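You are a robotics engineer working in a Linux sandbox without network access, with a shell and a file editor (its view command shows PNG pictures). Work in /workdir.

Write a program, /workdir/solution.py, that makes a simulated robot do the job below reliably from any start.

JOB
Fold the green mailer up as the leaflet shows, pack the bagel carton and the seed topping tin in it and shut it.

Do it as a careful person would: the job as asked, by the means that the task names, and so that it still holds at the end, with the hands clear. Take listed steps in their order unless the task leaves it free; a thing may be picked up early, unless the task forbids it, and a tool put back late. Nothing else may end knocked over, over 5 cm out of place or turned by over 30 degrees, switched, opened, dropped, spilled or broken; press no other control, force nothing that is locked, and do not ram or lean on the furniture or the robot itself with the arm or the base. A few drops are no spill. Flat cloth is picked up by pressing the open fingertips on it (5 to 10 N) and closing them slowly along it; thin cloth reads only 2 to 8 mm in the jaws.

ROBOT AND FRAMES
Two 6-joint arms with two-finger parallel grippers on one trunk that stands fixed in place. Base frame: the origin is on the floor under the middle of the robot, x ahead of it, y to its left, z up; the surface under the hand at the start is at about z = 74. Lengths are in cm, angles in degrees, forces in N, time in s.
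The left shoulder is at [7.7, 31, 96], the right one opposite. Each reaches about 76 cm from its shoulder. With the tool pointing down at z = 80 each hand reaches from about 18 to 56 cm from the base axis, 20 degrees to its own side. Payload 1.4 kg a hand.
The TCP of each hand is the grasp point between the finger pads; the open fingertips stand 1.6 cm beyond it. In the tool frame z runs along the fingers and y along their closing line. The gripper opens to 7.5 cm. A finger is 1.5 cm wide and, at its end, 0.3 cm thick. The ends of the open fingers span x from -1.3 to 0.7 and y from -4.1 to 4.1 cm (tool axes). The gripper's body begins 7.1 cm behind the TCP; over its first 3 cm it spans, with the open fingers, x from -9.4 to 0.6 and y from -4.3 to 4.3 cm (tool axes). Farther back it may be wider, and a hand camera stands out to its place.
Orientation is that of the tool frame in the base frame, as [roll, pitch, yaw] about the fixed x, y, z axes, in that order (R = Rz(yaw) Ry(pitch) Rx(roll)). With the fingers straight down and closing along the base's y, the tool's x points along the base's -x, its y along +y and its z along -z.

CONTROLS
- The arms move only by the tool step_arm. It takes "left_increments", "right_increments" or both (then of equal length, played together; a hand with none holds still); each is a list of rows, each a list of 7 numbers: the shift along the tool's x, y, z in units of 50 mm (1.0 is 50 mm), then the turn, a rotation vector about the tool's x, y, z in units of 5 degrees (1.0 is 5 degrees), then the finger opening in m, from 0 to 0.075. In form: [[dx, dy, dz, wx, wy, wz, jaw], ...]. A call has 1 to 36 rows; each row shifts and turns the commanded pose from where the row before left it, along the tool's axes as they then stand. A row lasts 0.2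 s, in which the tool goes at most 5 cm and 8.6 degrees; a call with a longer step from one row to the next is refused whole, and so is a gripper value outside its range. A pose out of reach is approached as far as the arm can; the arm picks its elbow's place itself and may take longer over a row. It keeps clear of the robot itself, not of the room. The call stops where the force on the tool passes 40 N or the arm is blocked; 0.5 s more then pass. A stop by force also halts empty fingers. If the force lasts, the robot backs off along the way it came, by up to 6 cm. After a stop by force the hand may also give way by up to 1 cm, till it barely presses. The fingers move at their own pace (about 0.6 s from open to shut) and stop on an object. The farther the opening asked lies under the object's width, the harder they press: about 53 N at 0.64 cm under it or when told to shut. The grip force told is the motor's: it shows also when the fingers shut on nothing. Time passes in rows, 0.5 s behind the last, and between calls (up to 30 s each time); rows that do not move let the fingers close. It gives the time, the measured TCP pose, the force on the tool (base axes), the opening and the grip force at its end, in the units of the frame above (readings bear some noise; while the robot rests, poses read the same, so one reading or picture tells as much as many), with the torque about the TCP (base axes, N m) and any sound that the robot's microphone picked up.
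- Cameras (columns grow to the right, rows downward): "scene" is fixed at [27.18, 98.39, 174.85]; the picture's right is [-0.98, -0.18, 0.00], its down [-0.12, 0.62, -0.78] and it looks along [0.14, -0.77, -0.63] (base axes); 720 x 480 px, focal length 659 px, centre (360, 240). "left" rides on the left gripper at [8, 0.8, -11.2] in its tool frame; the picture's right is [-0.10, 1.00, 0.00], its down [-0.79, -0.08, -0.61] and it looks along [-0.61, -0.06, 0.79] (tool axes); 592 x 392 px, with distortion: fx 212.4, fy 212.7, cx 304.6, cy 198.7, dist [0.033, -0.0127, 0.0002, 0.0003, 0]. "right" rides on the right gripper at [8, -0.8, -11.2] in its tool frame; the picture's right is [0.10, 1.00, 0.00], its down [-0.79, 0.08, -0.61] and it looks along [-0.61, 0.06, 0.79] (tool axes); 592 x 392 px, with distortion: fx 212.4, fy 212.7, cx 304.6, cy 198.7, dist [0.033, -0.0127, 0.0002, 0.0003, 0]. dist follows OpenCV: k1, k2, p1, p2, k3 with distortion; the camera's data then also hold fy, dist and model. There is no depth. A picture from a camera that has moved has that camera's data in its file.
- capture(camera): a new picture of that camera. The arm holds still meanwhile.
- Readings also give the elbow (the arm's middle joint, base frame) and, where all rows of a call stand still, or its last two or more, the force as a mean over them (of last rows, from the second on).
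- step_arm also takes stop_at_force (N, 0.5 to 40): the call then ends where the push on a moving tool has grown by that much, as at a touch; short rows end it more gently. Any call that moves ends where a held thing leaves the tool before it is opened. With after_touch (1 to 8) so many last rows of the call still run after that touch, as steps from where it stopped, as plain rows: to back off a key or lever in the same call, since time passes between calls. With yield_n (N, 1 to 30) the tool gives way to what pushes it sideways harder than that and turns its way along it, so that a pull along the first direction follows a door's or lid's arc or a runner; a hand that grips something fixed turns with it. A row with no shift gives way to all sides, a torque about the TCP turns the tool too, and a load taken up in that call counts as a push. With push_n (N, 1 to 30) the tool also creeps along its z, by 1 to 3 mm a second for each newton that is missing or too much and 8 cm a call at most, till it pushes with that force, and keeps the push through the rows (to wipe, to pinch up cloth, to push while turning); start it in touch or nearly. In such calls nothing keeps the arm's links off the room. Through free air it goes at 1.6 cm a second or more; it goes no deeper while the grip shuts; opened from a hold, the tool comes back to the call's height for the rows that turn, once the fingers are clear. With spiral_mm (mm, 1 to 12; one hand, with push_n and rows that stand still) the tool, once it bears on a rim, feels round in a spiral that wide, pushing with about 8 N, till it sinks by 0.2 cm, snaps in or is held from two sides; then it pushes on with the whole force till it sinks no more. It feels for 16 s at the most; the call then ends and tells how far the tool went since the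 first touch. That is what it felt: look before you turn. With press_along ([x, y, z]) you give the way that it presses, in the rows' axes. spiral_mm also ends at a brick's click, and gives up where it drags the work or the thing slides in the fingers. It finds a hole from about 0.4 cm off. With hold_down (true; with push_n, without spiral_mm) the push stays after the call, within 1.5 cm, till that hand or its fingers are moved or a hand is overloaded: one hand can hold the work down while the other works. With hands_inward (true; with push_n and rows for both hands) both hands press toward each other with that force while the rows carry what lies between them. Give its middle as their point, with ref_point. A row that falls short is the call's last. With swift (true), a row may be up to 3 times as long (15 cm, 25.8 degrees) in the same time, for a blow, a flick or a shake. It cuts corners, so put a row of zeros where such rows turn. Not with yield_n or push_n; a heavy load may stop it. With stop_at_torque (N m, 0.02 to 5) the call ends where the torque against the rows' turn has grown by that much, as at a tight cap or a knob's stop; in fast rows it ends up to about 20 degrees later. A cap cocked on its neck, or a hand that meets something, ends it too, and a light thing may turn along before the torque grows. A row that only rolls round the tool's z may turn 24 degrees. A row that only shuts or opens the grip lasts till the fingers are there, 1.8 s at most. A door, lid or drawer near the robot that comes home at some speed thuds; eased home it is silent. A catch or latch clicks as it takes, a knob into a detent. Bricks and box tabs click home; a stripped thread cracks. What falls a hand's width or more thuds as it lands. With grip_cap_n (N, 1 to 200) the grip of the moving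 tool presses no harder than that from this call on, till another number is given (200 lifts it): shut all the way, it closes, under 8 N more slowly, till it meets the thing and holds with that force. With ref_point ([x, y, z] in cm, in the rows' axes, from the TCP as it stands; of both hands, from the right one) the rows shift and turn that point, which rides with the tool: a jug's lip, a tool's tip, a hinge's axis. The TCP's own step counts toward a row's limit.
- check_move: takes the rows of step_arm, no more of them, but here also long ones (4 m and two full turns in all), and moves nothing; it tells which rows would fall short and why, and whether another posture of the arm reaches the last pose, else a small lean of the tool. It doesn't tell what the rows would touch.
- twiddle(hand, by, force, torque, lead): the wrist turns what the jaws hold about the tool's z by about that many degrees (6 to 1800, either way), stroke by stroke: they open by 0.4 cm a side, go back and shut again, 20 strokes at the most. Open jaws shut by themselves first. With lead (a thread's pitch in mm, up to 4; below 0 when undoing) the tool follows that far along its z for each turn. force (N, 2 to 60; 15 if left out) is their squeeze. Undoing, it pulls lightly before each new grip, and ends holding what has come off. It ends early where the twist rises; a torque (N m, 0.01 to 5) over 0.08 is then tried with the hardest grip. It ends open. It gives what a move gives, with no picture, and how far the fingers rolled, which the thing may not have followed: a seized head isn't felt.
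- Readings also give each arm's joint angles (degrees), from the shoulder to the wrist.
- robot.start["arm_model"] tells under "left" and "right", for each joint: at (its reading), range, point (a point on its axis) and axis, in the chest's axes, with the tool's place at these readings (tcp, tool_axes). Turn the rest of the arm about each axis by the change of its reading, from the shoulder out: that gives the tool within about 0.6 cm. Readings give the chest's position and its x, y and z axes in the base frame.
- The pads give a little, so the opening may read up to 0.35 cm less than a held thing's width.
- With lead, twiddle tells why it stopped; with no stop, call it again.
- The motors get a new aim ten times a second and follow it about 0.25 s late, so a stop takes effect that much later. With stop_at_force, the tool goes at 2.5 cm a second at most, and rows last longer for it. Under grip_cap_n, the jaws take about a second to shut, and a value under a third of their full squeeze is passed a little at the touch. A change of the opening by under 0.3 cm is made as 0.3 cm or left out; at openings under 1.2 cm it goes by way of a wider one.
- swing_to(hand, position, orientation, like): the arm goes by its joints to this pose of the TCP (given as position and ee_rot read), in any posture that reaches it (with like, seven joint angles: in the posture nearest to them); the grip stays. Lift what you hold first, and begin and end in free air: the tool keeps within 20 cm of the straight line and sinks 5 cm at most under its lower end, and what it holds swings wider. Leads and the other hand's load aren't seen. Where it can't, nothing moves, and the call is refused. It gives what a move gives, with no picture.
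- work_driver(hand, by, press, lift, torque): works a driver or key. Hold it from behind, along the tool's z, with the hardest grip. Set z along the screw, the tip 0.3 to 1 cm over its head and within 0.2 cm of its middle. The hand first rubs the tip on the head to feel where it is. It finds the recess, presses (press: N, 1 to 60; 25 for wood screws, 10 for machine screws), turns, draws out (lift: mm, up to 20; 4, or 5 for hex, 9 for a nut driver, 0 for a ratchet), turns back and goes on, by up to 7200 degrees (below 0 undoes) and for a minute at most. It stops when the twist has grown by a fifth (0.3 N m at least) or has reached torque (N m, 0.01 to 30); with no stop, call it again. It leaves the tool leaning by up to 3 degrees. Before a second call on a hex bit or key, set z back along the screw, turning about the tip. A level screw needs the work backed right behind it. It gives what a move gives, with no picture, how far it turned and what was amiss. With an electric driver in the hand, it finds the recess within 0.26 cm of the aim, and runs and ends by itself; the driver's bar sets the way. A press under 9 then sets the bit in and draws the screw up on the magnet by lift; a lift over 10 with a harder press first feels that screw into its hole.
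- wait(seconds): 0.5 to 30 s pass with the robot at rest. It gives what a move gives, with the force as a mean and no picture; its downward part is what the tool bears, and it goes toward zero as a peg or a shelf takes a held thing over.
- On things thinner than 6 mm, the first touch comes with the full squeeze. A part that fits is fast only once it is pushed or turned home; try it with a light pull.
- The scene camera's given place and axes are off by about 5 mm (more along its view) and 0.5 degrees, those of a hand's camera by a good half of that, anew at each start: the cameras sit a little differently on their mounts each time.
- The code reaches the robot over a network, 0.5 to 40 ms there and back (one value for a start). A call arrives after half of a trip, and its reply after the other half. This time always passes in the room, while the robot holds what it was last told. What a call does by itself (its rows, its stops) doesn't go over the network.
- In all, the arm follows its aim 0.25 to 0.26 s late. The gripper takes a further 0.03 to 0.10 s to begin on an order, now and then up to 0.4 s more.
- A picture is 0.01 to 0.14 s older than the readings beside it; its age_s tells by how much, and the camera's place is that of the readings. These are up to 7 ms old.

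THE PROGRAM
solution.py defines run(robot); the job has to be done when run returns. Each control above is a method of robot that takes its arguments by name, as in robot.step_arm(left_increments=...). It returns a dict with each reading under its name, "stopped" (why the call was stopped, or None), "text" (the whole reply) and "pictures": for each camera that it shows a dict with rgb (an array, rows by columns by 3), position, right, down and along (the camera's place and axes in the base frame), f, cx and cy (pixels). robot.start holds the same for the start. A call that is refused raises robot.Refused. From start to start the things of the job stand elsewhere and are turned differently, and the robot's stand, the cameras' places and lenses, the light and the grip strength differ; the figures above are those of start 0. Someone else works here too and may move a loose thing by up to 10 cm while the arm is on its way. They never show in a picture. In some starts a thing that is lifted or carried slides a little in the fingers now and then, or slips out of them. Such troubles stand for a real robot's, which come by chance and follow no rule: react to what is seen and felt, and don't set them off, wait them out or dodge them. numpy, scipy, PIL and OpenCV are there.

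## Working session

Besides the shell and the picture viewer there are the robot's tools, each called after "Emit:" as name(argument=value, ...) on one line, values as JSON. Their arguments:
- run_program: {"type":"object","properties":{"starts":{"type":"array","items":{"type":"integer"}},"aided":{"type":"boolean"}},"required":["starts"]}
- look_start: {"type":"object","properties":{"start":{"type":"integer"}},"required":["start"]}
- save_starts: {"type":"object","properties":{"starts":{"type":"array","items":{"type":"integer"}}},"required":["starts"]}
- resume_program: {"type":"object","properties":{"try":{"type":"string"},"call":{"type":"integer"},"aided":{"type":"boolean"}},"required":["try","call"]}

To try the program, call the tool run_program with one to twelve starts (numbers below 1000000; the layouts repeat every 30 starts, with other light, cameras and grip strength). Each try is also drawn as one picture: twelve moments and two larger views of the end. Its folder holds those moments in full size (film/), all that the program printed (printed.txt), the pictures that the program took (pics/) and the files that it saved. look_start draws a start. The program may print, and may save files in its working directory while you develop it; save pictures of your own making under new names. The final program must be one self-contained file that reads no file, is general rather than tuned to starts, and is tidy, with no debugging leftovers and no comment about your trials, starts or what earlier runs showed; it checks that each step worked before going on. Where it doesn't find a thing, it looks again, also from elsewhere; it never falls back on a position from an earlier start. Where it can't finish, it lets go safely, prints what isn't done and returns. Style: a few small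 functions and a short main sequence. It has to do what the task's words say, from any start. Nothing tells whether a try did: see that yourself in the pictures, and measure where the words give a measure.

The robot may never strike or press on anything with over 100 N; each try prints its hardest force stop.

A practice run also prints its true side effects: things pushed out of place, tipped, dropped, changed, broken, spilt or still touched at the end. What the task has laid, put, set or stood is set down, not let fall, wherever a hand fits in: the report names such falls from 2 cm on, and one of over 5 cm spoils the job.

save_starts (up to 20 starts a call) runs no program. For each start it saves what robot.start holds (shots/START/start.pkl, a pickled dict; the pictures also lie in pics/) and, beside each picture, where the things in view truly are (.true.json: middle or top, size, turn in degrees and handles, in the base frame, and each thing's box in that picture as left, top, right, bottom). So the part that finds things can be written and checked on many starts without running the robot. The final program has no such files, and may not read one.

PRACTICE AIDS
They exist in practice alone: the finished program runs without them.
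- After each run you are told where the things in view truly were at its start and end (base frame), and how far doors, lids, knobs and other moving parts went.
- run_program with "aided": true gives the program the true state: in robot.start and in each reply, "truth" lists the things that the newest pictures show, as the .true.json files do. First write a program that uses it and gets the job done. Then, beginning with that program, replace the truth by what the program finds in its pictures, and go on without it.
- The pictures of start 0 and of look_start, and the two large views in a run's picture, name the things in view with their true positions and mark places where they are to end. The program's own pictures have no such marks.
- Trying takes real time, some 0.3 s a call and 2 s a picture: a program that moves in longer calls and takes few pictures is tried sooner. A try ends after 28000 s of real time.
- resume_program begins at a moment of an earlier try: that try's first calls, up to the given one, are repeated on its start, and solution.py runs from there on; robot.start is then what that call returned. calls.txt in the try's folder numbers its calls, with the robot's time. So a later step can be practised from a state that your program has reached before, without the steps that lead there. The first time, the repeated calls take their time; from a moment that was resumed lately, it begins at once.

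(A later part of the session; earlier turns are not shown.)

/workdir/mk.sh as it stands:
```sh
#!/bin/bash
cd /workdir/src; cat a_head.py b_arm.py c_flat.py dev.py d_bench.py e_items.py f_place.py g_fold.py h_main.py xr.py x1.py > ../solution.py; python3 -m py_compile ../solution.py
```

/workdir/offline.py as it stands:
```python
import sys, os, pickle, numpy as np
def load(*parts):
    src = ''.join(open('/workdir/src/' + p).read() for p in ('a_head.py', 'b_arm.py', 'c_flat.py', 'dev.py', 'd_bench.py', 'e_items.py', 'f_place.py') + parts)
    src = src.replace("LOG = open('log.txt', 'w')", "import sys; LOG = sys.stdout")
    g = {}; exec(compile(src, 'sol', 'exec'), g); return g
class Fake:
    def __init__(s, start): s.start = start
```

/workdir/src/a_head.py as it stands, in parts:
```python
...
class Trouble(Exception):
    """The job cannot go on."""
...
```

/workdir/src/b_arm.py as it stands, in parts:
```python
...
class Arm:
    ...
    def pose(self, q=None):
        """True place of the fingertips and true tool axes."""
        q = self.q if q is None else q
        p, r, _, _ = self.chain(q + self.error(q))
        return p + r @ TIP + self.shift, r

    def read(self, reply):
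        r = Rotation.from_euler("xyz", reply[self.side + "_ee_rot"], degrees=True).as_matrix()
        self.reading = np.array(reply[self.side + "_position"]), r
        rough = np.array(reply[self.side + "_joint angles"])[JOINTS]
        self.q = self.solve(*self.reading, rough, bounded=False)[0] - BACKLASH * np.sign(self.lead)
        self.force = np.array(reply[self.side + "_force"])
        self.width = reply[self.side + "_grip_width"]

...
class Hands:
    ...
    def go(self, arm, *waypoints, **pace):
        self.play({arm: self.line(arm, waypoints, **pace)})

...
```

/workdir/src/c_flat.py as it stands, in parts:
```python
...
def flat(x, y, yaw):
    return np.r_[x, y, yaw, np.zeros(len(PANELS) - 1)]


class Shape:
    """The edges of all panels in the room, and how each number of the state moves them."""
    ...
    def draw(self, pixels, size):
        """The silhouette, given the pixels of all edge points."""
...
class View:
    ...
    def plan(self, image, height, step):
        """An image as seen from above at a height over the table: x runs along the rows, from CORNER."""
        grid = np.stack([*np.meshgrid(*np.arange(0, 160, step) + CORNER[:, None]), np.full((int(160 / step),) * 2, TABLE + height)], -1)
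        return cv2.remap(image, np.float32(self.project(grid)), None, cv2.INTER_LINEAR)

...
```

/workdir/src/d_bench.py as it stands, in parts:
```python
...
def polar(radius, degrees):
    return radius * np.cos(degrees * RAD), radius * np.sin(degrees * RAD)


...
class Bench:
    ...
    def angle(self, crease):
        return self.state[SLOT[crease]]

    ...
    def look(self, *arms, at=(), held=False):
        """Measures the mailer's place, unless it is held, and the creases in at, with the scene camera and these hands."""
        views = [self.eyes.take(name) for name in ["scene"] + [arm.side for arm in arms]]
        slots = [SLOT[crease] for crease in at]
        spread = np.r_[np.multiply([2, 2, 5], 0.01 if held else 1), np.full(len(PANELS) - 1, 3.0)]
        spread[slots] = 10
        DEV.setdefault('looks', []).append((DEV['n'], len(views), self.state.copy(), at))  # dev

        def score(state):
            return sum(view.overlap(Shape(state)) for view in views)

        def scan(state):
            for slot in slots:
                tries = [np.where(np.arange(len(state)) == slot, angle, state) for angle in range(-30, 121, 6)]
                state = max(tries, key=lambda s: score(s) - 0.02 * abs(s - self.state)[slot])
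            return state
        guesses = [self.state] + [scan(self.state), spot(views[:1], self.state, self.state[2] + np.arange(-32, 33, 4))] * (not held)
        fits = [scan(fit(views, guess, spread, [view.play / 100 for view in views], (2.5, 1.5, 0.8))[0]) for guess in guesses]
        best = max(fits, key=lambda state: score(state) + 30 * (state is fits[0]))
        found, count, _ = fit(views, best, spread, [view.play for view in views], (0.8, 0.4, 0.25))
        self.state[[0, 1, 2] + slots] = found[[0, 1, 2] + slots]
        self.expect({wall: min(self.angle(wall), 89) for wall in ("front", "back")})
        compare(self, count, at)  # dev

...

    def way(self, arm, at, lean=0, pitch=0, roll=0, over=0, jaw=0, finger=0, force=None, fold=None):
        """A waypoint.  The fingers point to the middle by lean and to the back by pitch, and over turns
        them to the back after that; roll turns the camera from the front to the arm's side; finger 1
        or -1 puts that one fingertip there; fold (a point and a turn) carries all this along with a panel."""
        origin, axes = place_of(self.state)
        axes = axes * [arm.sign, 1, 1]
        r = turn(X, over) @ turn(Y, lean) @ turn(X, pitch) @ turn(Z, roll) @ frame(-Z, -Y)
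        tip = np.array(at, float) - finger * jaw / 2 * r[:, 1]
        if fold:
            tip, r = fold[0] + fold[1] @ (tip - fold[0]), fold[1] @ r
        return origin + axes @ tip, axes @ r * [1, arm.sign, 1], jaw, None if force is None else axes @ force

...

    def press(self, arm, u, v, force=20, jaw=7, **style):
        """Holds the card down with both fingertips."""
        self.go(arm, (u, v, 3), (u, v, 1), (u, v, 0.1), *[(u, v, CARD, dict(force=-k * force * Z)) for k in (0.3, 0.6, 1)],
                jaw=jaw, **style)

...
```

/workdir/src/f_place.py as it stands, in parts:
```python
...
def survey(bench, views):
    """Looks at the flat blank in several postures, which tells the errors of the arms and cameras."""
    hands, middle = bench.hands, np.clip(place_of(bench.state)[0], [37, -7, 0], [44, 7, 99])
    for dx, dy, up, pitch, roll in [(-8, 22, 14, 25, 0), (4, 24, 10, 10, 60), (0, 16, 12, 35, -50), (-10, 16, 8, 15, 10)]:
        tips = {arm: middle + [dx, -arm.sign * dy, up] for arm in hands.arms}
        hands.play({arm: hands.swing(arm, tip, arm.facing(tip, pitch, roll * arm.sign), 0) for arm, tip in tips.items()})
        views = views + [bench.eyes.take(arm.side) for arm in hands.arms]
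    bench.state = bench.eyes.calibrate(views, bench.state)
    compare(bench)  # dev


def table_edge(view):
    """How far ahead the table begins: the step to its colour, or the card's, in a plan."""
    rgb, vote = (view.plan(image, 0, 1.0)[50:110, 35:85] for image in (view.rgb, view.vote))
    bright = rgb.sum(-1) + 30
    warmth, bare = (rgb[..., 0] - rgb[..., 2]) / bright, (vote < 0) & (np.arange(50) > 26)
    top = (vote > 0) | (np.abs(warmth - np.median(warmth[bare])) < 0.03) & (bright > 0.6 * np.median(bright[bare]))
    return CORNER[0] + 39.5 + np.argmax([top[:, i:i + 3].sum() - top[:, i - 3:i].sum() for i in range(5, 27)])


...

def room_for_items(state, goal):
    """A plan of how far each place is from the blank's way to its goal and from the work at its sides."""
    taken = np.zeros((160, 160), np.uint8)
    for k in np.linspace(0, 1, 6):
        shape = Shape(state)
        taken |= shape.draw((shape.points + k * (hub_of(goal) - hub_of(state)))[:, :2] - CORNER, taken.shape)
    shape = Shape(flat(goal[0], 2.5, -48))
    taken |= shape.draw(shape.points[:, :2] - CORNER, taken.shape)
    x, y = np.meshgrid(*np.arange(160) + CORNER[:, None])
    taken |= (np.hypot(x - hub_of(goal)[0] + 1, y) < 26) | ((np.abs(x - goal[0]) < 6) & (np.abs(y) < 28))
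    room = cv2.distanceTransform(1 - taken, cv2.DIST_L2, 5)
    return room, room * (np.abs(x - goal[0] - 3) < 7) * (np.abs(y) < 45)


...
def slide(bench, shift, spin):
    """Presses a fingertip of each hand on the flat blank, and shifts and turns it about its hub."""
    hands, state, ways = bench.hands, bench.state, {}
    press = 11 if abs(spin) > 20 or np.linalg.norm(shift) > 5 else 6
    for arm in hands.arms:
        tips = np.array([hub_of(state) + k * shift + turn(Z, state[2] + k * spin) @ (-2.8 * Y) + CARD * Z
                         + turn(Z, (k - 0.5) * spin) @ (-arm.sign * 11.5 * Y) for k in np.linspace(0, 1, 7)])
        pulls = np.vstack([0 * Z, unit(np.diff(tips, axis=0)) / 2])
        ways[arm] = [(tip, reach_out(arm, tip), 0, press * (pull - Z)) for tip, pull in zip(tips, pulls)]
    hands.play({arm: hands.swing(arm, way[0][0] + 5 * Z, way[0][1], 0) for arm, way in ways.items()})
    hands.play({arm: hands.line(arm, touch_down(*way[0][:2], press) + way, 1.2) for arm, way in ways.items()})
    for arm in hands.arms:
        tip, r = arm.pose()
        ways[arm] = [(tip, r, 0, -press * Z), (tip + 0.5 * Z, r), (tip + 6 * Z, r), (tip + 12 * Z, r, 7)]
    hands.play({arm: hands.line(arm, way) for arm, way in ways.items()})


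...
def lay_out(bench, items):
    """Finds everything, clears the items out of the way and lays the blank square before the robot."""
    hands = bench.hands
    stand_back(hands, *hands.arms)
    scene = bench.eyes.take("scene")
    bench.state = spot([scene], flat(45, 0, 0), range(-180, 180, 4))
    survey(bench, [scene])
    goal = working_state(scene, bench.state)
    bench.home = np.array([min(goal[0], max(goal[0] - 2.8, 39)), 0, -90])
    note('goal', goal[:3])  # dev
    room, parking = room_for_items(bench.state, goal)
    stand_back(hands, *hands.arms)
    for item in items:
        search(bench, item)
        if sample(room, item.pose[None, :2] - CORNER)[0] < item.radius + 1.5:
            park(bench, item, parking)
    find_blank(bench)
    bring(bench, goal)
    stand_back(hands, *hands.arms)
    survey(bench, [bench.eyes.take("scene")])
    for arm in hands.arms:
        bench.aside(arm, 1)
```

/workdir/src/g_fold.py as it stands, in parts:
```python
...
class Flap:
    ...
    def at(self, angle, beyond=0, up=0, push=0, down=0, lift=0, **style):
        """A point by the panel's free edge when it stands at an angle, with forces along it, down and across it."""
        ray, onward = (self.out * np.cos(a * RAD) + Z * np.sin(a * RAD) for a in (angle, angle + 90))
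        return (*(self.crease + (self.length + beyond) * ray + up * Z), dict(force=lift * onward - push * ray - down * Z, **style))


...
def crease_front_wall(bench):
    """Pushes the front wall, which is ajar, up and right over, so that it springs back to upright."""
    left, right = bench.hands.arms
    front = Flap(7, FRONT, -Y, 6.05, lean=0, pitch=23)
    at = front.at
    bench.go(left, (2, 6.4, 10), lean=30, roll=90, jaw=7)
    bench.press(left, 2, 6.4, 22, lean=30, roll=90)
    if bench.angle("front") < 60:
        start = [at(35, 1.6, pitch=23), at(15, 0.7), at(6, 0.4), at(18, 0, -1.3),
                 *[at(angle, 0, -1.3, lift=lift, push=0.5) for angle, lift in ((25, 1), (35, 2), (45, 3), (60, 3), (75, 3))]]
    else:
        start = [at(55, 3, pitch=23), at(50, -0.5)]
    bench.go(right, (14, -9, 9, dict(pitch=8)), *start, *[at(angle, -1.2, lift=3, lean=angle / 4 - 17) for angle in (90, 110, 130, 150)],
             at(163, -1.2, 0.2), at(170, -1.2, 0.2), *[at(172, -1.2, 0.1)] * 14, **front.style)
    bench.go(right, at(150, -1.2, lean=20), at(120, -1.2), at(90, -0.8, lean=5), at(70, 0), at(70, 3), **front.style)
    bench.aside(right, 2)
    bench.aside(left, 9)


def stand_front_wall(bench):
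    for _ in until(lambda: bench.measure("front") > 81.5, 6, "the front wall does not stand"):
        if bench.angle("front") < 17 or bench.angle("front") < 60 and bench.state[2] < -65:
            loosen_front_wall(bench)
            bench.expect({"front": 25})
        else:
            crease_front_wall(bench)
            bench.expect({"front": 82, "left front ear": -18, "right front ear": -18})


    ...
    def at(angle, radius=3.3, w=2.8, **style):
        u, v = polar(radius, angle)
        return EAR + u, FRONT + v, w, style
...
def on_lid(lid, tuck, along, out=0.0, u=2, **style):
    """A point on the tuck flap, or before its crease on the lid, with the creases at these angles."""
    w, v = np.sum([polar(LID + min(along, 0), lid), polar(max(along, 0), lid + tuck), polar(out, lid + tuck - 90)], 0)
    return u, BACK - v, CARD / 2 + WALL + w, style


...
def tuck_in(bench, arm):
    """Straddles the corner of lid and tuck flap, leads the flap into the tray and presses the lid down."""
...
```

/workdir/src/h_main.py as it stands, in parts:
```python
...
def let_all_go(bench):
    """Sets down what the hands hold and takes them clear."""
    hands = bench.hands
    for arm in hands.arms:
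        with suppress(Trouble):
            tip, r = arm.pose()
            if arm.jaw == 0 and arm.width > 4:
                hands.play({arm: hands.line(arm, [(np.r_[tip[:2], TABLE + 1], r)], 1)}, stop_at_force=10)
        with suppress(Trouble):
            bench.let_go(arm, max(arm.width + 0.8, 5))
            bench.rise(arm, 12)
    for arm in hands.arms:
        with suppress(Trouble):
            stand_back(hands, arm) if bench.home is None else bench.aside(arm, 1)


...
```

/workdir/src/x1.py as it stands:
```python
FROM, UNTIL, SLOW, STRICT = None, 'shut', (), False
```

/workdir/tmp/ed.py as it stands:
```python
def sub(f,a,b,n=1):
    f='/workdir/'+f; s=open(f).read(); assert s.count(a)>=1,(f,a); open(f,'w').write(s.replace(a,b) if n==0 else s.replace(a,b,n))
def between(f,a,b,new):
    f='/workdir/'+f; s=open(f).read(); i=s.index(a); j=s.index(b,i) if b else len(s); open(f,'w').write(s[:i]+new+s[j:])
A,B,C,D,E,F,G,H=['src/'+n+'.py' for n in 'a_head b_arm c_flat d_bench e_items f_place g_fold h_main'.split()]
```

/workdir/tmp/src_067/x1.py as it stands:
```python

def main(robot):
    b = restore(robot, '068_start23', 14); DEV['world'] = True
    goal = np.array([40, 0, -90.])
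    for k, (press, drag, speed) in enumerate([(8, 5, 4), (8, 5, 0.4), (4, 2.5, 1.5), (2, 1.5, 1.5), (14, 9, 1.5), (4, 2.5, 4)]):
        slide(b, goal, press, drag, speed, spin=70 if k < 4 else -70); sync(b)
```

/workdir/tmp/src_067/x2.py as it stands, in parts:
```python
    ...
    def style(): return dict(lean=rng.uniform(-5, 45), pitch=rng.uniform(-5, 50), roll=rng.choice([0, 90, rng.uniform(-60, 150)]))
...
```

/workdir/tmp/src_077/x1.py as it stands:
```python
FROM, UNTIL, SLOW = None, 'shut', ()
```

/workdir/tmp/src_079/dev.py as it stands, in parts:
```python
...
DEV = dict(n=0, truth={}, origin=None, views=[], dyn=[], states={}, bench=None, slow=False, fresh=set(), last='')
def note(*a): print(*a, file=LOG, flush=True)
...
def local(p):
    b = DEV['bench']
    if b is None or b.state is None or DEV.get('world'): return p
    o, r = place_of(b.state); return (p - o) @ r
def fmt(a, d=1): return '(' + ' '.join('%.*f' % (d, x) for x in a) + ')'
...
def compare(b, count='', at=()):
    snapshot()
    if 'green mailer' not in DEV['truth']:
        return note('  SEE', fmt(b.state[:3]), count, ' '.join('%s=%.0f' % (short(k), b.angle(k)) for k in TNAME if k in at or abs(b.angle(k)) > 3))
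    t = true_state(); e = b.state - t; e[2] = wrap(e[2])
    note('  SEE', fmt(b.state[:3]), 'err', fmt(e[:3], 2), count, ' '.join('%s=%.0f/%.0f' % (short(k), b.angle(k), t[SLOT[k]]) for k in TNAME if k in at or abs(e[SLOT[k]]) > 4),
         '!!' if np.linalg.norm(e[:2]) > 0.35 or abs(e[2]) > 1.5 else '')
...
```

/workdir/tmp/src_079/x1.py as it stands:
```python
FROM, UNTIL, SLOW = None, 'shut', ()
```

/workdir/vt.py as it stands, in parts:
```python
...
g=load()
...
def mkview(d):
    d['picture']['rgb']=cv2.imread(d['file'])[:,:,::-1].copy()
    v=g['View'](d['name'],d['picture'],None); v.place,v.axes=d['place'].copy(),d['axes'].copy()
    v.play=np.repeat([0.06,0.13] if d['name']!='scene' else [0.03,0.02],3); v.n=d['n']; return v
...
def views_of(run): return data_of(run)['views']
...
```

```bash
cd /workdir && sed -n '/STAGE front/,$p' runs/080_start2/log.txt | sed -e 's/  */ /g' | cut -c1-200 | head -60; echo; sed -n '/STAGE front/,/STAGE rfe/p' runs/080_start6/log.txt | sed -e 's/  */ /g' | cut -c1-200
```

```text
STAGE front 165
 SEE (39.1 0.2 -91.6) err (-0.01 -0.01 0.42) 655 front=-0/0 
169 L(-5.1 -7.6 0.4) e(-0.1 0.2 0.1) F(1 -2 21) j2.4/0 
170 R(9.5 8.1 1.8) e(0.5 -0.1 -0.4) F(-1 0 3) j4.5/0 
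171 R(9.0 8.0 1.7) e(0.0 -0.2 -0.5) F(0 -1 3) j0.3/8 M(39.1 0.1 -92) rbe=90 
172 R(9.1 5.0 8.0) e(0.1 -0.6 -0.5) F(4 -7 1) j0.3/12 M(38.5 0.1 -92 tilt27) bw=6 fw=27 lbe=88 low=2 rbe=91 
173 L(-15.1 -8.1 6.9) e(-0.1 -0.1 -0.1) F(3 6 -2) j2.4/0 M(38.4 0.0 -92 tilt27) 
174 R(9.4 7.8 2.2) e(0.4 -0.4 0.0) F(-0 -4 2) j0.3/12 M(39.1 2.1 -48) bw=8 rbe=90 
175 R(9.4 7.8 2.2) e(0.4 -0.4 0.0) F(1 -2 1) j4.0/0 rbe=89 
176 R(9.7 7.5 6.9) e(0.2 -0.4 -1.3) F(-1 -7 -2) j4.0/0 
177 R(13.8 -13.5 13.6) e(0.4 -0.1 -0.4) F(2 7 0) j7.0/0 fw=27 
178 L(-14.5 3.2 10.0) e(0.1 -0.0 0.1) F(0 -0 -2) j2.4/0 
179 L(-14.7 11.9 14.1) e(0.1 -0.0 0.1) F(1 1 -2) j7.0/0 
 SEE (39.1 2.0 -48.1) err (-0.03 -0.06 -0.06) 607 front=27/27 
183 L(-1.8 6.2 10.4) e(0.2 -0.2 0.4) F(-9 -1 0) j7.0/0 rbe=89 
184 L(-2.5 6.2 0.1) e(-0.5 -0.2 -0.2) F(3 -1 16) j7.0/0 M(39.0 2.1 -48) 
185 R(7.2 -5.2 0.2) e(0.2 -4.4 -0.6) F(-2 -16 14) j0.0/38 M(39.3 2.4 -47) fw=94 
186 R(7.2 -5.2 0.2) e(0.2 -4.4 -0.6) F(-1 -15 14) j0.0/39 
187 R(7.4 -9.2 8.2) e(0.4 -0.4 -0.3) F(-1 -0 -2) j0.0/39 fw=52 
188 R(7.6 -9.5 9.9) e(0.2 -0.4 -0.3) F(0 3 -4) j0.0/39 
189 R(13.8 -13.6 13.8) e(0.3 -0.2 -0.2) F(-2 -3 -3) j7.0/0 
190 L(-2.6 6.4 9.4) e(0.0 0.0 0.4) F(-0 -1 -3) j7.0/0 
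191 L(-14.9 12.0 14.1) e(-0.1 0.1 0.1) F(4 2 -2) j7.0/0 
 SEE (39.3 2.3 -46.7) err (-0.05 -0.07 0.25) 552 front=64/52 lfe=-18/0 rfe=-18/0 
195 L(-1.9 6.1 10.3) e(0.1 -0.3 0.3) F(-6 -2 0) j7.0/0 rbe=89 
196 L(-2.9 6.1 0.1) e(-0.9 -0.3 -0.2) F(4 0 15) j7.0/0 M(39.2 2.4 -47) 
197 R(7.2 -1.4 0.6) e(0.2 -0.5 -0.2) F(-1 -4 2) j0.0/36 M(39.7 2.9 -44) fw=40 
198 R(7.2 -1.4 0.6) e(0.2 -0.5 -0.2) F(-1 -4 2) j0.0/36 
199 R(7.2 -9.1 8.2) e(0.2 -0.3 -0.3) F(-1 4 -2) j0.0/36 
200 R(7.5 -9.4 9.8) e(0.3 -0.3 -0.4) F(-1 2 -3) j0.0/36 
201 R(13.5 -14.1 13.8) e(0.3 -0.3 -0.2) F(-1 1 -4) j7.0/0 
202 L(-2.8 6.4 9.5) e(0.3 0.1 0.4) F(-0 -1 -2) j7.0/0 
203 L(-14.5 12.1 13.9) e(-0.0 -0.2 -0.1) F(5 3 0) j7.0/0 
 SEE (39.7 2.8 -43.8) err (-0.03 -0.06 0.20) 510 front=72/40 lfe=-18/0 rfe=-18/0 
207 L(-1.8 6.2 10.7) e(0.2 -0.2 0.7) F(-7 -1 0) j7.0/0 rbe=89 
208 L(-2.7 6.2 0.1) e(-0.7 -0.2 -0.2) F(3 -0 16) j7.0/0 fw=41 
209 R(7.3 -1.3 0.6) e(0.3 -0.4 -0.2) F(-1 -5 1) j0.0/40 
210 R(7.3 -1.3 0.6) e(0.3 -0.4 -0.2) F(-2 -5 2) j0.0/40 
211 R(7.4 -8.9 8.2) e(0.4 -0.1 -0.3) F(0 7 -3) j0.0/39 
212 R(7.7 -9.4 9.6) e(0.2 -0.5 -0.6) F(-1 1 -3) j0.0/40 
213 R(12.7 -14.6 13.6) e(0.3 -0.2 -0.4) F(-1 1 -3) j7.0/0 
214 L(-2.5 6.3 9.5) e(0.2 0.2 0.4) F(-0 -1 -2) j7.0/0 M(39.6 2.9 -44) 
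215 L(-13.7 13.2 14.6) e(0.1 0.2 0.6) F(4 2 -2) j7.0/0 
 SEE (39.6 2.9 -43.8) err (0.01 -0.01 0.17) 520 front=73/41 lfe=-18/0 rfe=-18/0 
219 L(-1.9 6.1 10.3) e(0.1 -0.3 0.3) F(-7 -1 -0) j7.0/0 rbe=89 
220 L(-2.5 6.2 0.1) e(-0.5 -0.2 -0.2) F(4 1 18) j7.0/0 
221 R(7.4 -1.4 0.6) e(0.4 -0.5 -0.2) F(-2 -5 2) j0.0/39 
222 R(7.4 -1.4 0.6) e(0.4 -0.5 -0.2) F(-1 -4 2) j0.0/39 
223 R(7.3 -9.4 8.1) e(0.3 -0.7 -0.4) F(1 7 -2) j0.0/39 
224 R(7.7 -9.9 9.8) e(0.5 -0.4 -0.4) F(-2 -2 -3) j0.0/39 
225 R(12.7 -14.8 13.8) e(0.3 -0.4 -0.2) F(2 5 -2) j7.0/0 
226 L(-2.4 6.0 9.5) e(0.2 -0.1 0.5) F(-0 0 -4) j7.0/0 
227 L(-13.6 13.2 14.2) e(0.2 0.2 0.2) F(1 -1 -3) j7.0/0 
 SEE (39.6 2.9 -43.8) err (-0.03 0.00 0.17) 519 front=73/41 lfe=-18/0 rfe=-18/0 
231 L(-1.7 6.5 10.6) e(0.3 0.1 0.6) F(-8 -2 0) j7.0/0 rbe=89 
232 L(-2.4 6.6 0.2) e(-0.4 0.2 -0.1) F(2 -0 15) j7.0/0 M(39.5 2.9 -44) 
233 R(7.2 -1.3 0.6) e(0.2 -0.4 -0.1) F(0 -3 2) j0.0/39 
234 R(7.2 -1.3 0.6) e(0.2 -0.4 -0.1) F(-1 -3 3) j0.0/40 
235 R(7.3 -9.2 8.2) e(0.3 -0.5 -0.3) F(0 5 -2) j0.0/40 
236 R(7.6 -9.6 9.9) e(0.3 -0.4 -0.3) F(-1 -0 -4) j0.0/39 

STAGE front 121
 SEE (38.8 0.1 -90.1) err (-0.10 0.09 -0.05) 667 front=0/0 
125 L(-5.2 -8.0 0.5) e(-0.2 -0.2 0.2) F(1 1 19) j2.4/0 
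126 R(8.9 8.1 2.3) e(-0.1 -0.1 0.1) F(-1 -1 1) j4.5/0 
127 R(9.0 8.0 1.9) e(-0.0 -0.2 -0.3) F(1 0 -0) j0.3/14 
128 R(9.1 5.1 8.2) e(0.1 -0.5 -0.3) F(3 -8 -0) j0.3/11 M(38.3 0.0 -90 tilt27) bw=6 fw=27 lbe=89 low=2 
129 L(-15.3 -8.1 6.8) e(-0.3 -0.1 -0.2) F(4 6 -2) j2.4/0 M(38.4 0.0 -90 tilt27) bw=5 
130 R(9.0 8.3 2.6) e(-0.0 0.1 0.4) F(-2 -15 2) j0.3/11 M(39.2 2.9 -49 tilt1) bw=6 
131 R(8.9 8.2 2.5) e(-0.1 0.0 0.3) F(0 1 2) j4.0/0 M(39.2 2.9 -49) 
132 R(8.9 7.9 7.5) e(-0.1 -0.3 -1.0) F(0 -3 -0) j4.0/0 
133 R(13.1 -14.0 13.5) e(-0.3 -0.5 -0.5) F(1 6 -1) j7.0/0 fw=27 
134 L(-15.2 2.8 9.8) e(-0.2 0.1 -0.0) F(4 2 -2) j2.4/0 
135 L(-14.9 12.0 14.0) e(-0.1 0.1 -0.0) F(2 2 -1) j7.0/0 
 SEE (39.2 3.0 -48.6) err (-0.05 0.13 0.42) 615 front=27/27 
139 L(-2.1 6.2 9.9) e(-0.1 -0.2 -0.1) F(-7 -2 1) j7.0/0 rbe=90 
140 L(-2.8 6.2 0.2) e(-0.8 -0.2 -0.1) F(-0 -2 21) j7.0/0 
141 R(6.7 -5.4 0.3) e(-0.3 -4.5 -0.5) F(-2 -16 13) j0.0/42 M(39.5 3.1 -48) fw=94 
142 R(6.7 -5.4 0.3) e(-0.3 -4.5 -0.5) F(-2 -17 13) j0.0/42 
143 R(6.9 -8.9 8.2) e(-0.1 -0.2 -0.3) F(-1 4 -1) j0.0/42 fw=52 
144 R(7.0 -8.9 10.0) e(0.1 0.1 -0.2) F(-0 0 -3) j0.0/42 
145 R(13.6 -13.3 13.8) e(0.0 0.0 -0.2) F(-2 0 -4) j6.9/0 
146 L(-3.1 6.3 9.1) e(-0.2 0.0 -0.1) F(-0 -1 -4) j7.0/0 
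147 L(-15.1 11.9 13.9) e(-0.2 0.0 -0.1) F(6 4 1) j7.0/0 
 SEE (39.3 3.1 -47.6) err (-0.19 0.03 0.39) 609 front=53/52 lfe=-18/0 rfe=-18/0 
151 L(-2.0 6.4 10.1) e(-0.0 -0.0 0.1) F(-7 -2 0) j7.0/0 rbe=90 
152 L(-2.8 6.1 0.1) e(-0.8 -0.3 -0.2) F(2 1 19) j7.0/0 
153 R(7.0 -2.1 2.6) e(0.0 -1.3 1.8) F(-1 -13 16) j0.0/42 fw=148 lfe=-30 rfe=-30 
154 R(7.1 -2.0 2.4) e(0.1 -1.1 1.6) F(-1 -12 14) j0.0/42 fw=151 lfe=-44 rfe=-44 
155 R(6.9 -8.7 8.3) e(-0.1 0.0 -0.2) F(1 6 -2) j0.0/42 fw=84 lfe=-19 rfe=-19 
156 R(6.9 -8.7 10.2) e(-0.0 0.0 -0.1) F(1 4 -3) j0.0/42 
157 R(13.4 -13.6 13.9) e(0.0 -0.1 -0.1) F(-3 -2 -3) j7.0/0 
158 L(-3.0 6.1 9.1) e(-0.2 -0.1 -0.1) F(1 1 -3) j7.0/0 
159 L(-14.9 12.2 13.9) e(-0.2 0.1 -0.1) F(4 2 0) j7.0/0 
 SEE (39.4 3.1 -47.5) err (-0.13 0.05 0.46) 676 front=85/84 
STAGE rfe 162
```

```bash
cd /workdir && ls runs/080_start9 runs/080_start9/pics | head -40; grep -E "edge|goal" runs/08*/log.txt runs/079*/log.txt; python3 -c "
import json
t=json.load(open('shots/9/pics/000_scene.true.json'))
print([ (x['name']) for x in (t if isinstance(t,list) else t['things'])])
"; ls tmp | head -50; cat tmp/v1.py
```

```text
runs/080_start9:
calls.txt
dev.pkl
film
film.png
log.txt
pics
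printed.txt
solution.py

runs/080_start9/pics:
000_left.json
000_left.png
000_right.json
000_right.png
000_scene.json
000_scene.png
002_scene.json
002_scene.png
004_left.json
004_left.png
005_right.json
005_right.png
008_left.json
008_left.png
009_right.json
009_right.png
011_left.json
011_left.png
012_right.json
012_right.png
015_left.json
015_left.png
016_right.json
016_right.png
019_scene.json
019_scene.png
021_left.json
021_left.png
030_left.json
runs/080_start2/log.txt:edge 27.5 leaflet 79.0
runs/080_start2/log.txt:goal [ 38.5   0.  -90. ]
runs/080_start2/log.txt:edge 27.5 leaflet 79.0
runs/080_start2/log.txt:goal [ 38.5   0.  -90. ]
runs/080_start5/log.txt:edge 32.5 leaflet 84.0
runs/080_start5/log.txt:goal [ 42.5   0.  -90. ]
runs/080_start6/log.txt:edge 22.5 leaflet 76.0
runs/080_start6/log.txt:goal [ 38.5   0.  -90. ]
runs/080_start7/log.txt:edge 22.5 leaflet 71.0
runs/080_start7/log.txt:goal [ 38.5   0.  -90. ]
runs/080_start8/log.txt:edge 19.5 leaflet 70.0
runs/080_start8/log.txt:goal [ 38.2   0.  -90. ]
runs/080_start9/log.txt:edge 29.5 leaflet 84.0
runs/080_start9/log.txt:goal [ 39.5   0.  -90. ]
runs/079_start0/log.txt:edge 27.5 leaflet 80.0
runs/079_start0/log.txt:goal [ 38.5   0.  -90. ]
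runs/079_start2/log.txt:edge 27.5 leaflet 79.0
runs/079_start2/log.txt:goal [ 38.5   0.  -90. ]
runs/079_start3/log.txt:edge 22.5 leaflet 78.0
runs/079_start3/log.txt:goal [ 38.5   0.  -90. ]
runs/079_start5/log.txt:edge 32.5 leaflet 84.0
runs/079_start5/log.txt:goal [ 42.5   0.  -90. ]
['green mailer', 'bagel carton', 'green mailer inside', 'seed topping tin', 'green mailer right front ear', 'green mailer front wall', 'green mailer right outer wall', 'green mailer right wall top', 'green mailer right inner wall', 'green mailer left front ear', 'green mailer right back ear', 'green mailer back wall', 'green mailer left outer wall', 'green mailer left wall top', 'green mailer left back ear', 'green mailer right lid wing']
a.png
a.py
b1.py
c1.py
c_flat_old.py
cal.pkl
cal1.py
cal2.py
cal3.py
coll.npy
ed.py
good1.pkl
k.py
l.png
m.png
m2.png
mean_left.png
mean_right.png
p1.py
plan.png
plans.py
pnp.pkl
reach.py
rect.py
src_067
src_077
src_079
t.py
templ.png
templ.py
tips.py
v.png
v1.py
v2.py
import sys; sys.path.insert(0,'/workdir')
from vt import *
run=sys.argv[1]; data=data_of(run); n,k,st,at=data['looks'][int(sys.argv[2])]
vs=[mkview(d) for d in data['views'] if n-k<d['n']<=n]
T=[d for d in data['views'] if d['n']==n][0]['truth']
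ims=[]
for v in vs:
    im=overlay(v,tstate(T),1,1.5); im[(v.vote>0)]=(im[(v.vote>0)]*0.7+np.array([80,0,0])).astype(np.uint8)
    ims.append(cv2.resize(im,(640,426)))
cv2.imwrite('/workdir/tmp/v.png',np.hstack(ims))
```

```bash
cd /workdir && cat vt.py | head -60; cat tmp/plans.py | head -40
```

```text
from offline import *
from tools import montage
import cv2, glob, time
g=load()
NAME={'front':'front wall','back':'back wall','lid':'lid','tuck':'tuck flap'}
for s in ('left','right'):
    NAME.update({f'{s} front ear':f'{s} front ear',f'{s} back ear':f'{s} back ear',f'{s} outer':f'{s} outer wall',f'{s} top':f'{s} wall top',f'{s} inner':f'{s} inner wall',f'{s} wing':f'{s} lid wing'})
def tstate(T,base=None):
    m=T['green mailer']; s=g['flat'](*m['centre'][:2],m['yaw'])
    for k,n in NAME.items():
        t=T.get('green mailer '+n)
        s[g['SLOT'][k]]=t['now'] if t else (base[g['SLOT'][k]] if base is not None else 0)
    return s
def mkview(d):
    d['picture']['rgb']=cv2.imread(d['file'])[:,:,::-1].copy()
    v=g['View'](d['name'],d['picture'],None); v.place,v.axes=d['place'].copy(),d['axes'].copy()
    v.play=np.repeat([0.06,0.13] if d['name']!='scene' else [0.03,0.02],3); v.n=d['n']; return v
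def data_of(run):
    d=glob.glob(f'/workdir/runs/{run}*')[0]; data=pickle.load(open(d+'/dev.pkl','rb'))
    pics=sorted(glob.glob(d+'/pics/*.png'),key=lambda p:int(os.path.basename(p).split('_')[0])); pics=pics[len(pics)-len(data['views']):]
    for v,p in zip(data['views'],pics):
        assert v['name'] in os.path.basename(p),(v['n'],p)
        v['file']=p
    return data
def views_of(run): return data_of(run)['views']
def at_calls(run,*ns): return [d for d in views_of(run) if d['n'] in ns]
def overlay(v,s,k=1,gain=1.5):
    im=np.clip(v.picture['rgb'][:,:,::-1]*float(gain),0,255).astype(np.uint8); im=cv2.resize(im,None,fx=k,fy=k)
    sh=g['Shape'](s); px=v.project(sh.points); m=sh.draw(px*k+(k-1)/2,im.shape[:2])
    im[(cv2.dilate(m,np.ones((3,3)))-m)>0]=(0,0,255)
    return im
np.set_printoptions(precision=2,suppress=True,linewidth=220)
import sys; sys.path.insert(0,'/workdir')
from tools import *
from offline import *
g=load('e_moves.py')
ims=[]
k=2.6
for i in range(30):
    pic=start_of(i)['pictures']['scene']
    xs=np.arange(105,8,-1/k); ys=np.arange(62,-62,-1/k)
    P=np.stack([*np.meshgrid(ys,xs)[::-1],np.full((len(xs),len(ys)),74.)],-1)
    px=proj(pic,P).astype(np.float32)
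    im=cv2.remap(pic['rgb'][:,:,::-1].copy(),px[...,0],px[...,1],cv2.INTER_LINEAR)
    im=np.clip(im*(170/np.percentile(im,80)),0,255).astype(np.uint8)
    f=lambda x,y:(int((62-y)*k),int((105-x)*k))
    o=g['OUTLINE']@g['turn']([0,0,1],-90)[:2,:2].T+[39,0]
    cv2.polylines(im,[np.array([f(*p) for p in o])],True,(0,0,255),1)
    ims.append(im)
montage(ims,6,'/workdir/tmp/m.png',1,list(range(30)))
```

View /workdir/runs/080_start9/pics/002_scene.png

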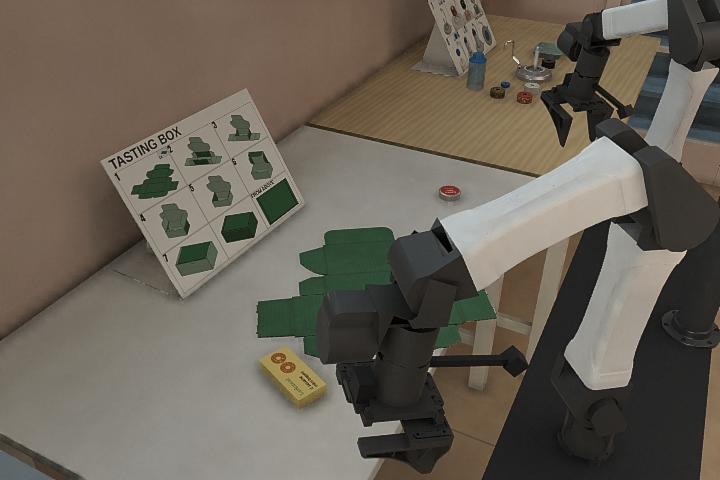

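```bash
cd /workdir && cat > tmp/e1.py <<'E'
import sys; sys.path.insert(0,'/workdir')
from vt import *
ims=[]
for run in sys.argv[1:]:
    ds=views_of(run)[:9]
    row=[]
    for d in ds:
        v=mkview(d)
        p=v.plan(v.rgb,0,0.5)[40:280,60:150]
        row.append(np.clip(p[:,:,::-1]*1.3,0,255).astype(np.uint8))
    ims.append(np.hstack(row))
ims=np.vstack([np.hstack(ims[i:i+2]) for i in range(0,len(ims),2)])
cv2.imwrite('tmp/v.png',ims)
E
python3 tmp/e1.py 080_start9 080_start5 080_start2 080_start6 080_start7 080_start8
```

```text
(no output)
```

View /workdir/tmp/v.png

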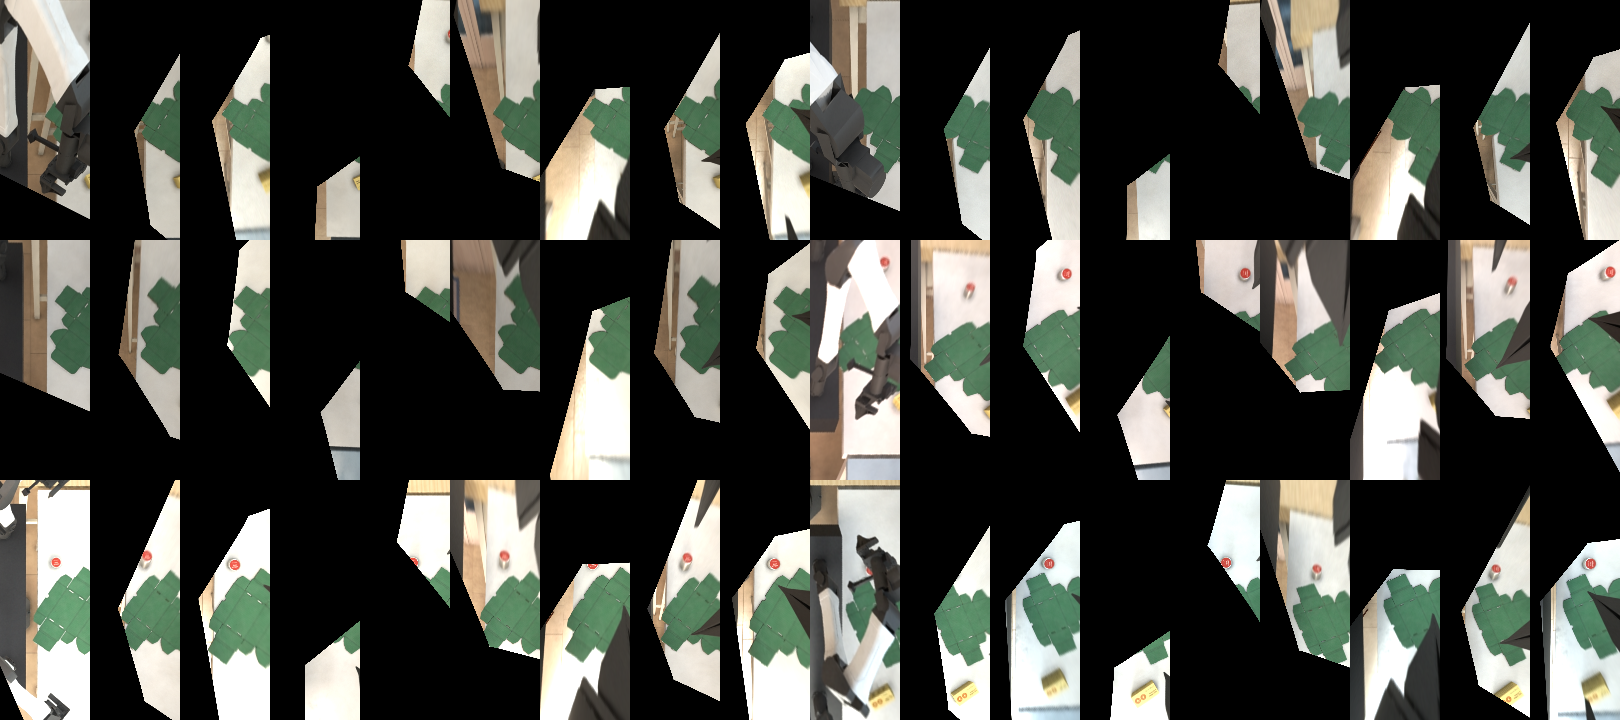

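```bash
cd /workdir && cat > tmp/e2.py <<'E'
import sys; sys.path.insert(0,'/workdir')
from vt import *
CORNER=g['CORNER']
def table_edge(views):
    votes = 0
    for view in views:
        rgb, card = (view.plan(image, 0, 1.0)[50:110, 40:85] for image in (view.rgb, view.vote))
        bright = rgb.sum(-1) + 30
        warmth, bare = (rgb[..., 0] - rgb[..., 2]) / bright, card < -0.9
        if bare[:, 22:].any():
            top = (np.abs(warmth - np.median(warmth[:, 22:][bare[:, 22:]])) < 0.03) & (bright > 0.6 * np.median(bright[:, 22:][bare[:, 22:]]))
            votes = votes + (bare * (2 * top - 1)).sum(0)
    return CORNER[0] + 40.5 + np.cumsum(votes)[:25].argmin(), votes
seen={}
for d in sorted(glob.glob('runs/0[3-9]*')):
    run=os.path.basename(d)
    if not os.path.exists(d+'/dev.pkl') or 'STAGE lay' not in open(d+'/log.txt').read(): continue
    seen[int(run.split('start')[1])]=run
for s,run in sorted(seen.items()):
    try: ds=views_of(run)[:9]
    except Exception as e: print(run,e); continue
    vs=[mkview(d) for d in ds]
    e,v=table_edge(vs)
    print(run,e,table_edge(vs[1:])[0],table_edge(vs[:1])[0],g['table_edge'](vs[0]),v[5:25])
E
python3 tmp/e2.py
```

```text
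079_start0 26.5 26.5 26.5 26.5 [ -88 -101 -118 -128 -144 -146 -102  208  249  246  233  208  198  183  129   84   68   66   71   75]
071_start1 22.5 22.5 15.5 22.5 [-139 -152  -62  270  295  255  173  143  143  147  156  145  126   86   86   92   97  100  102  104]
080_start2 27.5 27.5 28.5 28.5 [-113 -134 -152 -168 -186 -201 -218 -234   48  244  251  235  210  197  193  191  166  141  124  113]
079_start3 26.5 26.5 25.5 19.5 [-97 -79 -69 -68 -66 -65 -10   8  41  43  57  69  86  96 107 108 119 117 116 121]
080_start5 32.5 32.5 33.5 33.5 [ -64  -77  -96 -112 -131 -128 -137 -125 -121 -127 -125 -132  -68  100  193  180  157  134  118  112]
080_start6 21.5 21.5 15.5 21.5 [-122 -109   52  122  180  196  200  203  194  198  206  196  191  194  191  189  183  159  130  115]
080_start7 22.5 22.5 23.5 23.5 [-208 -206  -70   53  171  169  176  180  176  165  145  125  109  114  131  159  174  175  181  190]
080_start8 17.5 17.5 15.5 20.5 [200 254 237 216 201 187 174 155 134 116  98  74  65  69  84 111 149 154 155 158]
080_start9 32.5 32.5 31.5 30.5 [-114 -125 -144 -167 -191 -209 -221 -223 -221 -218 -206 -151  -26  187  195  197  202  211  216  219]
077_start20 32.5 32.5 32.5 32.5 [-105 -118 -137 -162 -194 -213 -230 -243 -261 -278 -292 -304 -313   96  343  308  223  199  195  200]
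077_start25 17.5 16.5 17.5 17.5 [129 147 155 146 151 168 177 185 187 175 179 182 192 178 183 187 167 153 151 159]
```

```bash
cd /workdir && cp -r src tmp/src_080 && cat > tmp/p1.py <<'E'
from ed import *
between(F,'def table_edge(view):','def room_for_items','''def table_edge(views):
    """How far ahead the table begins: where the plans of these views change to its colour."""
    votes, ahead = np.zeros(45), np.arange(45) > 21
    for view in views:
        rgb, card = (view.plan(image, 0, 1.0)[50:110, 40:85] for image in (view.rgb, view.vote))
        bright = rgb.sum(-1) + 30
        warmth, bare = (rgb[..., 0] - rgb[..., 2]) / bright, card < -0.9
        if (bare & ahead).any():
            top = (np.abs(warmth - np.median(warmth[bare & ahead])) < 0.03) & (bright > 0.6 * np.median(bright[bare & ahead]))
            votes += (bare * (2 * top - 1)).sum(0)
    return CORNER[0] + 40.5 + np.cumsum(votes)[:25].argmin()


def working_state(views, state):
    """Where the blank is to lie: square before the robot, between the table's edge and the leaflet's green print."""
    green, shape = np.uint8(views[0].plan(views[0].vote, 0, 1.0) > 0.5), Shape(state)
    green[cv2.dilate(shape.draw(shape.points[:, :2] - CORNER, green.shape), np.ones((7, 7))) > 0] = 0
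    x, y = (np.argwhere(cv2.erode(green, np.ones((2, 2))).T) + CORNER).T
    leaflet = x[(x > 58) & (np.abs(y) < 18)].min(initial=90)
    note('edge', table_edge(views), 'leaflet', leaflet)  # dev
    return flat(max(table_edge(views) + 10, np.clip(leaflet - 31.8, 35, 38.5)), 0, -90)


''')
sub(F,'''    compare(bench)  # dev


def table_edge''','''    compare(bench)  # dev
    return views


def table_edge''')
sub(F,'''    survey(bench, [scene])
    goal = working_state(scene, bench.state)''','''    goal = working_state(survey(bench, [scene]), bench.state)''')
sub(F,'(tip + 12 * Z, r, 7)]','(tip + 12 * Z - 6 * arm.sign * Y, r, 7)]')
sub(H,'max(arm.width + 0.8, 5)','np.clip(arm.width + 0.8, 5, 7.5)')
sub(D,'''        self.state[[0, 1, 2] + slots] = found''','''        if count < 60:
            raise Trouble("the mailer is not to be seen")
        self.state[[0, 1, 2] + slots] = found''')
sub(D,'jaw=0, finger=0, force=None, fold=None)','jaw=0, finger=0, force=0 * Z, fold=None)')
sub(D,'jaw, None if force is None else axes @ force','jaw, axes @ force')
sub(D,'''    def press(self,''','''    def push(self, arm, *points, speed=4.0, **style):
        """Goes from point to point against the card, with the more force the more it holds the fingers back."""
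        more = 0 * Z
        for point in points:
            style.update(*point[3:])
            tip, r, jaw, force = self.way(arm, point[:3], **style)
            for _ in range(3):
                self.hands.go(arm, (tip, r, jaw, force + more), speed=speed)
                lag = tip - arm.pose()[0]
                more = more + 1.5 * lag
                more = more / max(1, np.linalg.norm(more) / 12)
                note('   more', fmt(local(more) - local(0 * X)))  # dev
                if np.linalg.norm(lag) < 0.6:
                    break

    def press(self,''')
between(G,'    if bench.angle("front") < 60:\n        start','    bench.go(right, at(150, -1.2, lean=20)','''    bench.go(right, (14, -9, 9, dict(pitch=8)), at(35, 1.6, pitch=23), at(15, 0.7), at(6, 0.4), at(18, 0, -1.3),
             *[at(angle, 0, -1.3, lift=lift, push=0.5) for angle, lift in ((25, 1), (35, 2), (45, 3), (60, 3))], **front.style)
    bench.push(right, at(75, 0, -1.3, lift=4, push=0.5), *[at(angle, -1.2, lift=4, lean=angle / 4 - 17) for angle in range(90, 151, 15)],
               at(163, -1.2, 0.2, lift=3), at(172, -1.2, 0.1), **front.style)
    bench.hands.robot.wait(seconds=2)
    DEV['n'] += 1  # dev
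''')
sub(G,'''bench.angle("front") < 17 or bench.angle("front") < 60 and bench.state[2] < -65:''','''bench.angle("front") < 17 or bench.state[2] < -65:''')
E
cd tmp && python3 p1.py; cd ..; sed -n '/STAGE front/,/STAGE rfe/p' runs/080_start7/log.txt | sed -e 's/  */ /g' | cut -c1-200 | tail -14
```

```text
117 L(-14.5 2.9 10.1) e(-0.1 0.0 0.2) F(-2 -0 -4) j2.4/0 
118 L(-14.8 11.9 14.2) e(0.0 -0.1 0.2) F(-0 -0 -1) j7.0/0 
 SEE (39.2 2.7 -48.3) err (-0.03 -0.02 -0.26) 635 front=25/26 
122 L(-2.0 6.2 10.1) e(0.0 -0.2 0.1) F(-7 -2 0) j7.0/0 rbe=89 
123 L(-2.7 6.3 0.3) e(-0.7 -0.1 -0.0) F(1 -1 19) j6.9/0 
124 R(7.1 -2.6 2.3) e(0.1 -1.7 1.5) F(-2 -12 16) j0.0/43 fw=146 lfe=-26 rfe=-26 
125 R(7.1 -2.5 2.2) e(0.1 -1.7 1.5) F(-2 -13 16) j0.0/42 fw=147 lfe=-28 rfe=-28 
126 R(7.1 -8.9 8.5) e(0.1 -0.2 -0.0) F(1 6 -2) j0.0/42 fw=82 lfe=-10 rfe=-10 
127 R(7.2 -9.0 10.5) e(0.1 -0.0 -0.0) F(-1 3 -4) j0.0/42 
128 R(13.5 -13.5 13.9) e(0.0 -0.1 -0.1) F(-1 -1 -2) j7.0/0 
129 L(-2.7 6.1 9.6) e(0.1 -0.1 0.5) F(-0 -0 -3) j7.0/0 
130 L(-14.9 11.8 13.9) e(-0.1 -0.1 -0.1) F(5 4 -1) j7.0/0 
 SEE (39.1 2.7 -48.2) err (-0.09 0.03 -0.16) 696 front=83/82 lfe=-18/-10 rfe=-18/-10 
STAGE rfe 133
```

```bash
cd /workdir && cat > tmp/p1.py <<'E'
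from ed import *
between(G,'    bench.push(right, at(75, 0','    bench.go(right, at(150, -1.2, lean=20)','''    bench.push(right, at(75, 0, -1.3, lift=4, push=0.5), *[at(angle, -1.2, lift=4, lean=angle / 4 - 17) for angle in range(90, 151, 15)],
               at(160, -1.2, 0.2, lift=4), at(166, -1.2, 0.2, lift=4), **front.style)
''')
between(G,'def tuck_in(','def shut_lid','''def tuck_in(bench, arm):
    """Straddles the corner of lid and tuck flap, leads the flap into the tray and presses the lid down."""
    def at(lid, tuck, over, push):
        w, v = np.add(polar(push, lid + tuck + 90), polar(np.clip(lid / 20, 0, 2.5), lid + 90))
        return on_lid(lid, tuck, 3.9, 0.15, over=over, force=np.array([0, -v, w]))
    style = dict(lean=12, roll=90, jaw=4.4, finger=1)
    bench.go(arm, on_lid(-22, 60, 7, 2, over=25), on_lid(-22, 60, 4.5, 1.5), at(-18, 62, 22, 0), at(-8, 70, 20, 1), speed=0.7, **style)
    bench.push(arm, at(0, 82, 18, 2), at(8, 95, 16, 3), at(18, 106, 18, 4), at(30, 112, 22, 4.5), at(42, 114, 28, 4.5), at(52, 114, 34, 4.5),
               at(59, 114, 36, 4.5), at(66, 112, 32, 4.5), at(72, 108, 26, 4), speed=0.7, **style)
    style.update(finger=-1, jaw=7.4, over=5)
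    bench.go(arm, *[on_lid(lid, 0, -3, 0.15, force=-2 * Z) for lid in (72, 72, 72, 77, 83, 90)], on_lid(90, 0, -3, force=-6 * Z), speed=1, **style)
    bench.go(arm, on_lid(90, 0, -3, 1), on_lid(90, 0, -3, 8), speed=1, **style)


''')
E
cd tmp && python3 p1.py; cd ..; echo "FROM, UNTIL, SLOW, STRICT = ('080_start6',387,'shut'), 'shut', (), True" > src/x1.py; ./mk.sh
```

```text
(no output)
```

Emit:
resume_program(try="080_start6", call=387, aided=true)

```text
start 6: the program ran to its end; ended at 563 s after 31 calls; force stops 0; side effects: none; picture: runs/081_start6/film.png
truly, at the start (base frame, cm): green mailer middle [37.9, -8.3, 74.1], turned -36.0 degrees; bagel carton middle [53.2, 22.1, 75.1], turned -36.0 degrees; green mailer inside top [38.2, -8.0, 74.3], turned -36.0 degrees; seed topping tin middle [42.1, -42.3, 74.8], turned 93.0 degrees; green mailer left lid wing middle [39.7, 12.0, 74.1], turned to 0.0 degrees (shut 90.0, open 0.0); green mailer right front ear middle [42.1, -22.1, 74.1], turned to -0.0 degrees (shut 90.0, open 0.0); green mailer front wall middle [32.7, -15.4, 74.1], turned to 0.0 degrees (shut 90.0, open 0.0)
truly, at the end (base frame, cm): green mailer right wall top middle [40.6, -9.1, 80.5], turned to 79.7 degrees (shut 90.0, open 0.0); green mailer left wall top middle [39.8, 9.0, 80.5], turned to 79.8 degrees (shut 90.0, open 0.0); green mailer left outer wall middle [39.8, 9.3, 77.3], turned to 89.6 degrees (shut 90.0, open 0.0); green mailer right outer wall middle [40.6, -9.4, 77.3], turned to 89.6 degrees (shut 90.0, open 0.0); green mailer right inner wall middle [40.6, -8.7, 77.5], turned to 99.5 degrees (shut 90.0, open 0.0); green mailer left inner wall middle [39.8, 8.6, 77.5], turned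 to 99.4 degrees (shut 90.0, open 0.0); green mailer lid middle [40.3, -0.1, 80.2], turned to 91.2 degrees (shut 90.0, open 0.0); green mailer tuck flap middle [34.8, -0.3, 77.2], turned to 88.4 degrees (shut 90.0, open 0.0); green mailer front wall middle [34.5, -0.3, 77.3], turned to 89.2 degrees (shut 90.0, open 0.0); leaflet middle [80.3, -14.7, 87.3], turned -98.0 degrees
truly, parts that move: green mailer left lid wing turns from 90 (shut) to 0 (open) degrees: 0 at the start, 0 to 172 on the way, 102.4 at the end; green mailer right front ear turns from 90 (shut) to 0 (open) degrees: -0 at the start, -44 to 172 on the way, 89.5 at the end; green mailer front wall turns from 90 (shut) to 0 (open) degrees: 0 at the start, 0 to 151.3 on the way, 89.2 at the end; green mailer left front ear turns from 90 (shut) to 0 (open) degrees: -0 at the start, -44 to 172 on the way, 89.5 at the end; green mailer right outer wall turns from 90 (shut) to 0 (open) degrees: -0 at the start, -0 to 90.4 on the way, 89.6 at the end; green mailer right wall top turns from 90 (shut) to 0 (open) degrees: 0 at the start, 0 to 90.5 on the way, 79.7 at the end; green mailer right inner wall turns from 90 (shut) to 0 (open) degrees: 0 at the start, 0 to 111.4 on the way, 99.5 at the end; green mailer left back ear turns from 90 (shut) to 0 (open) degrees: 0 at the start, 0 to 172 on the way, 89.5 at the end
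The mailer is folded, packed and shut.
```

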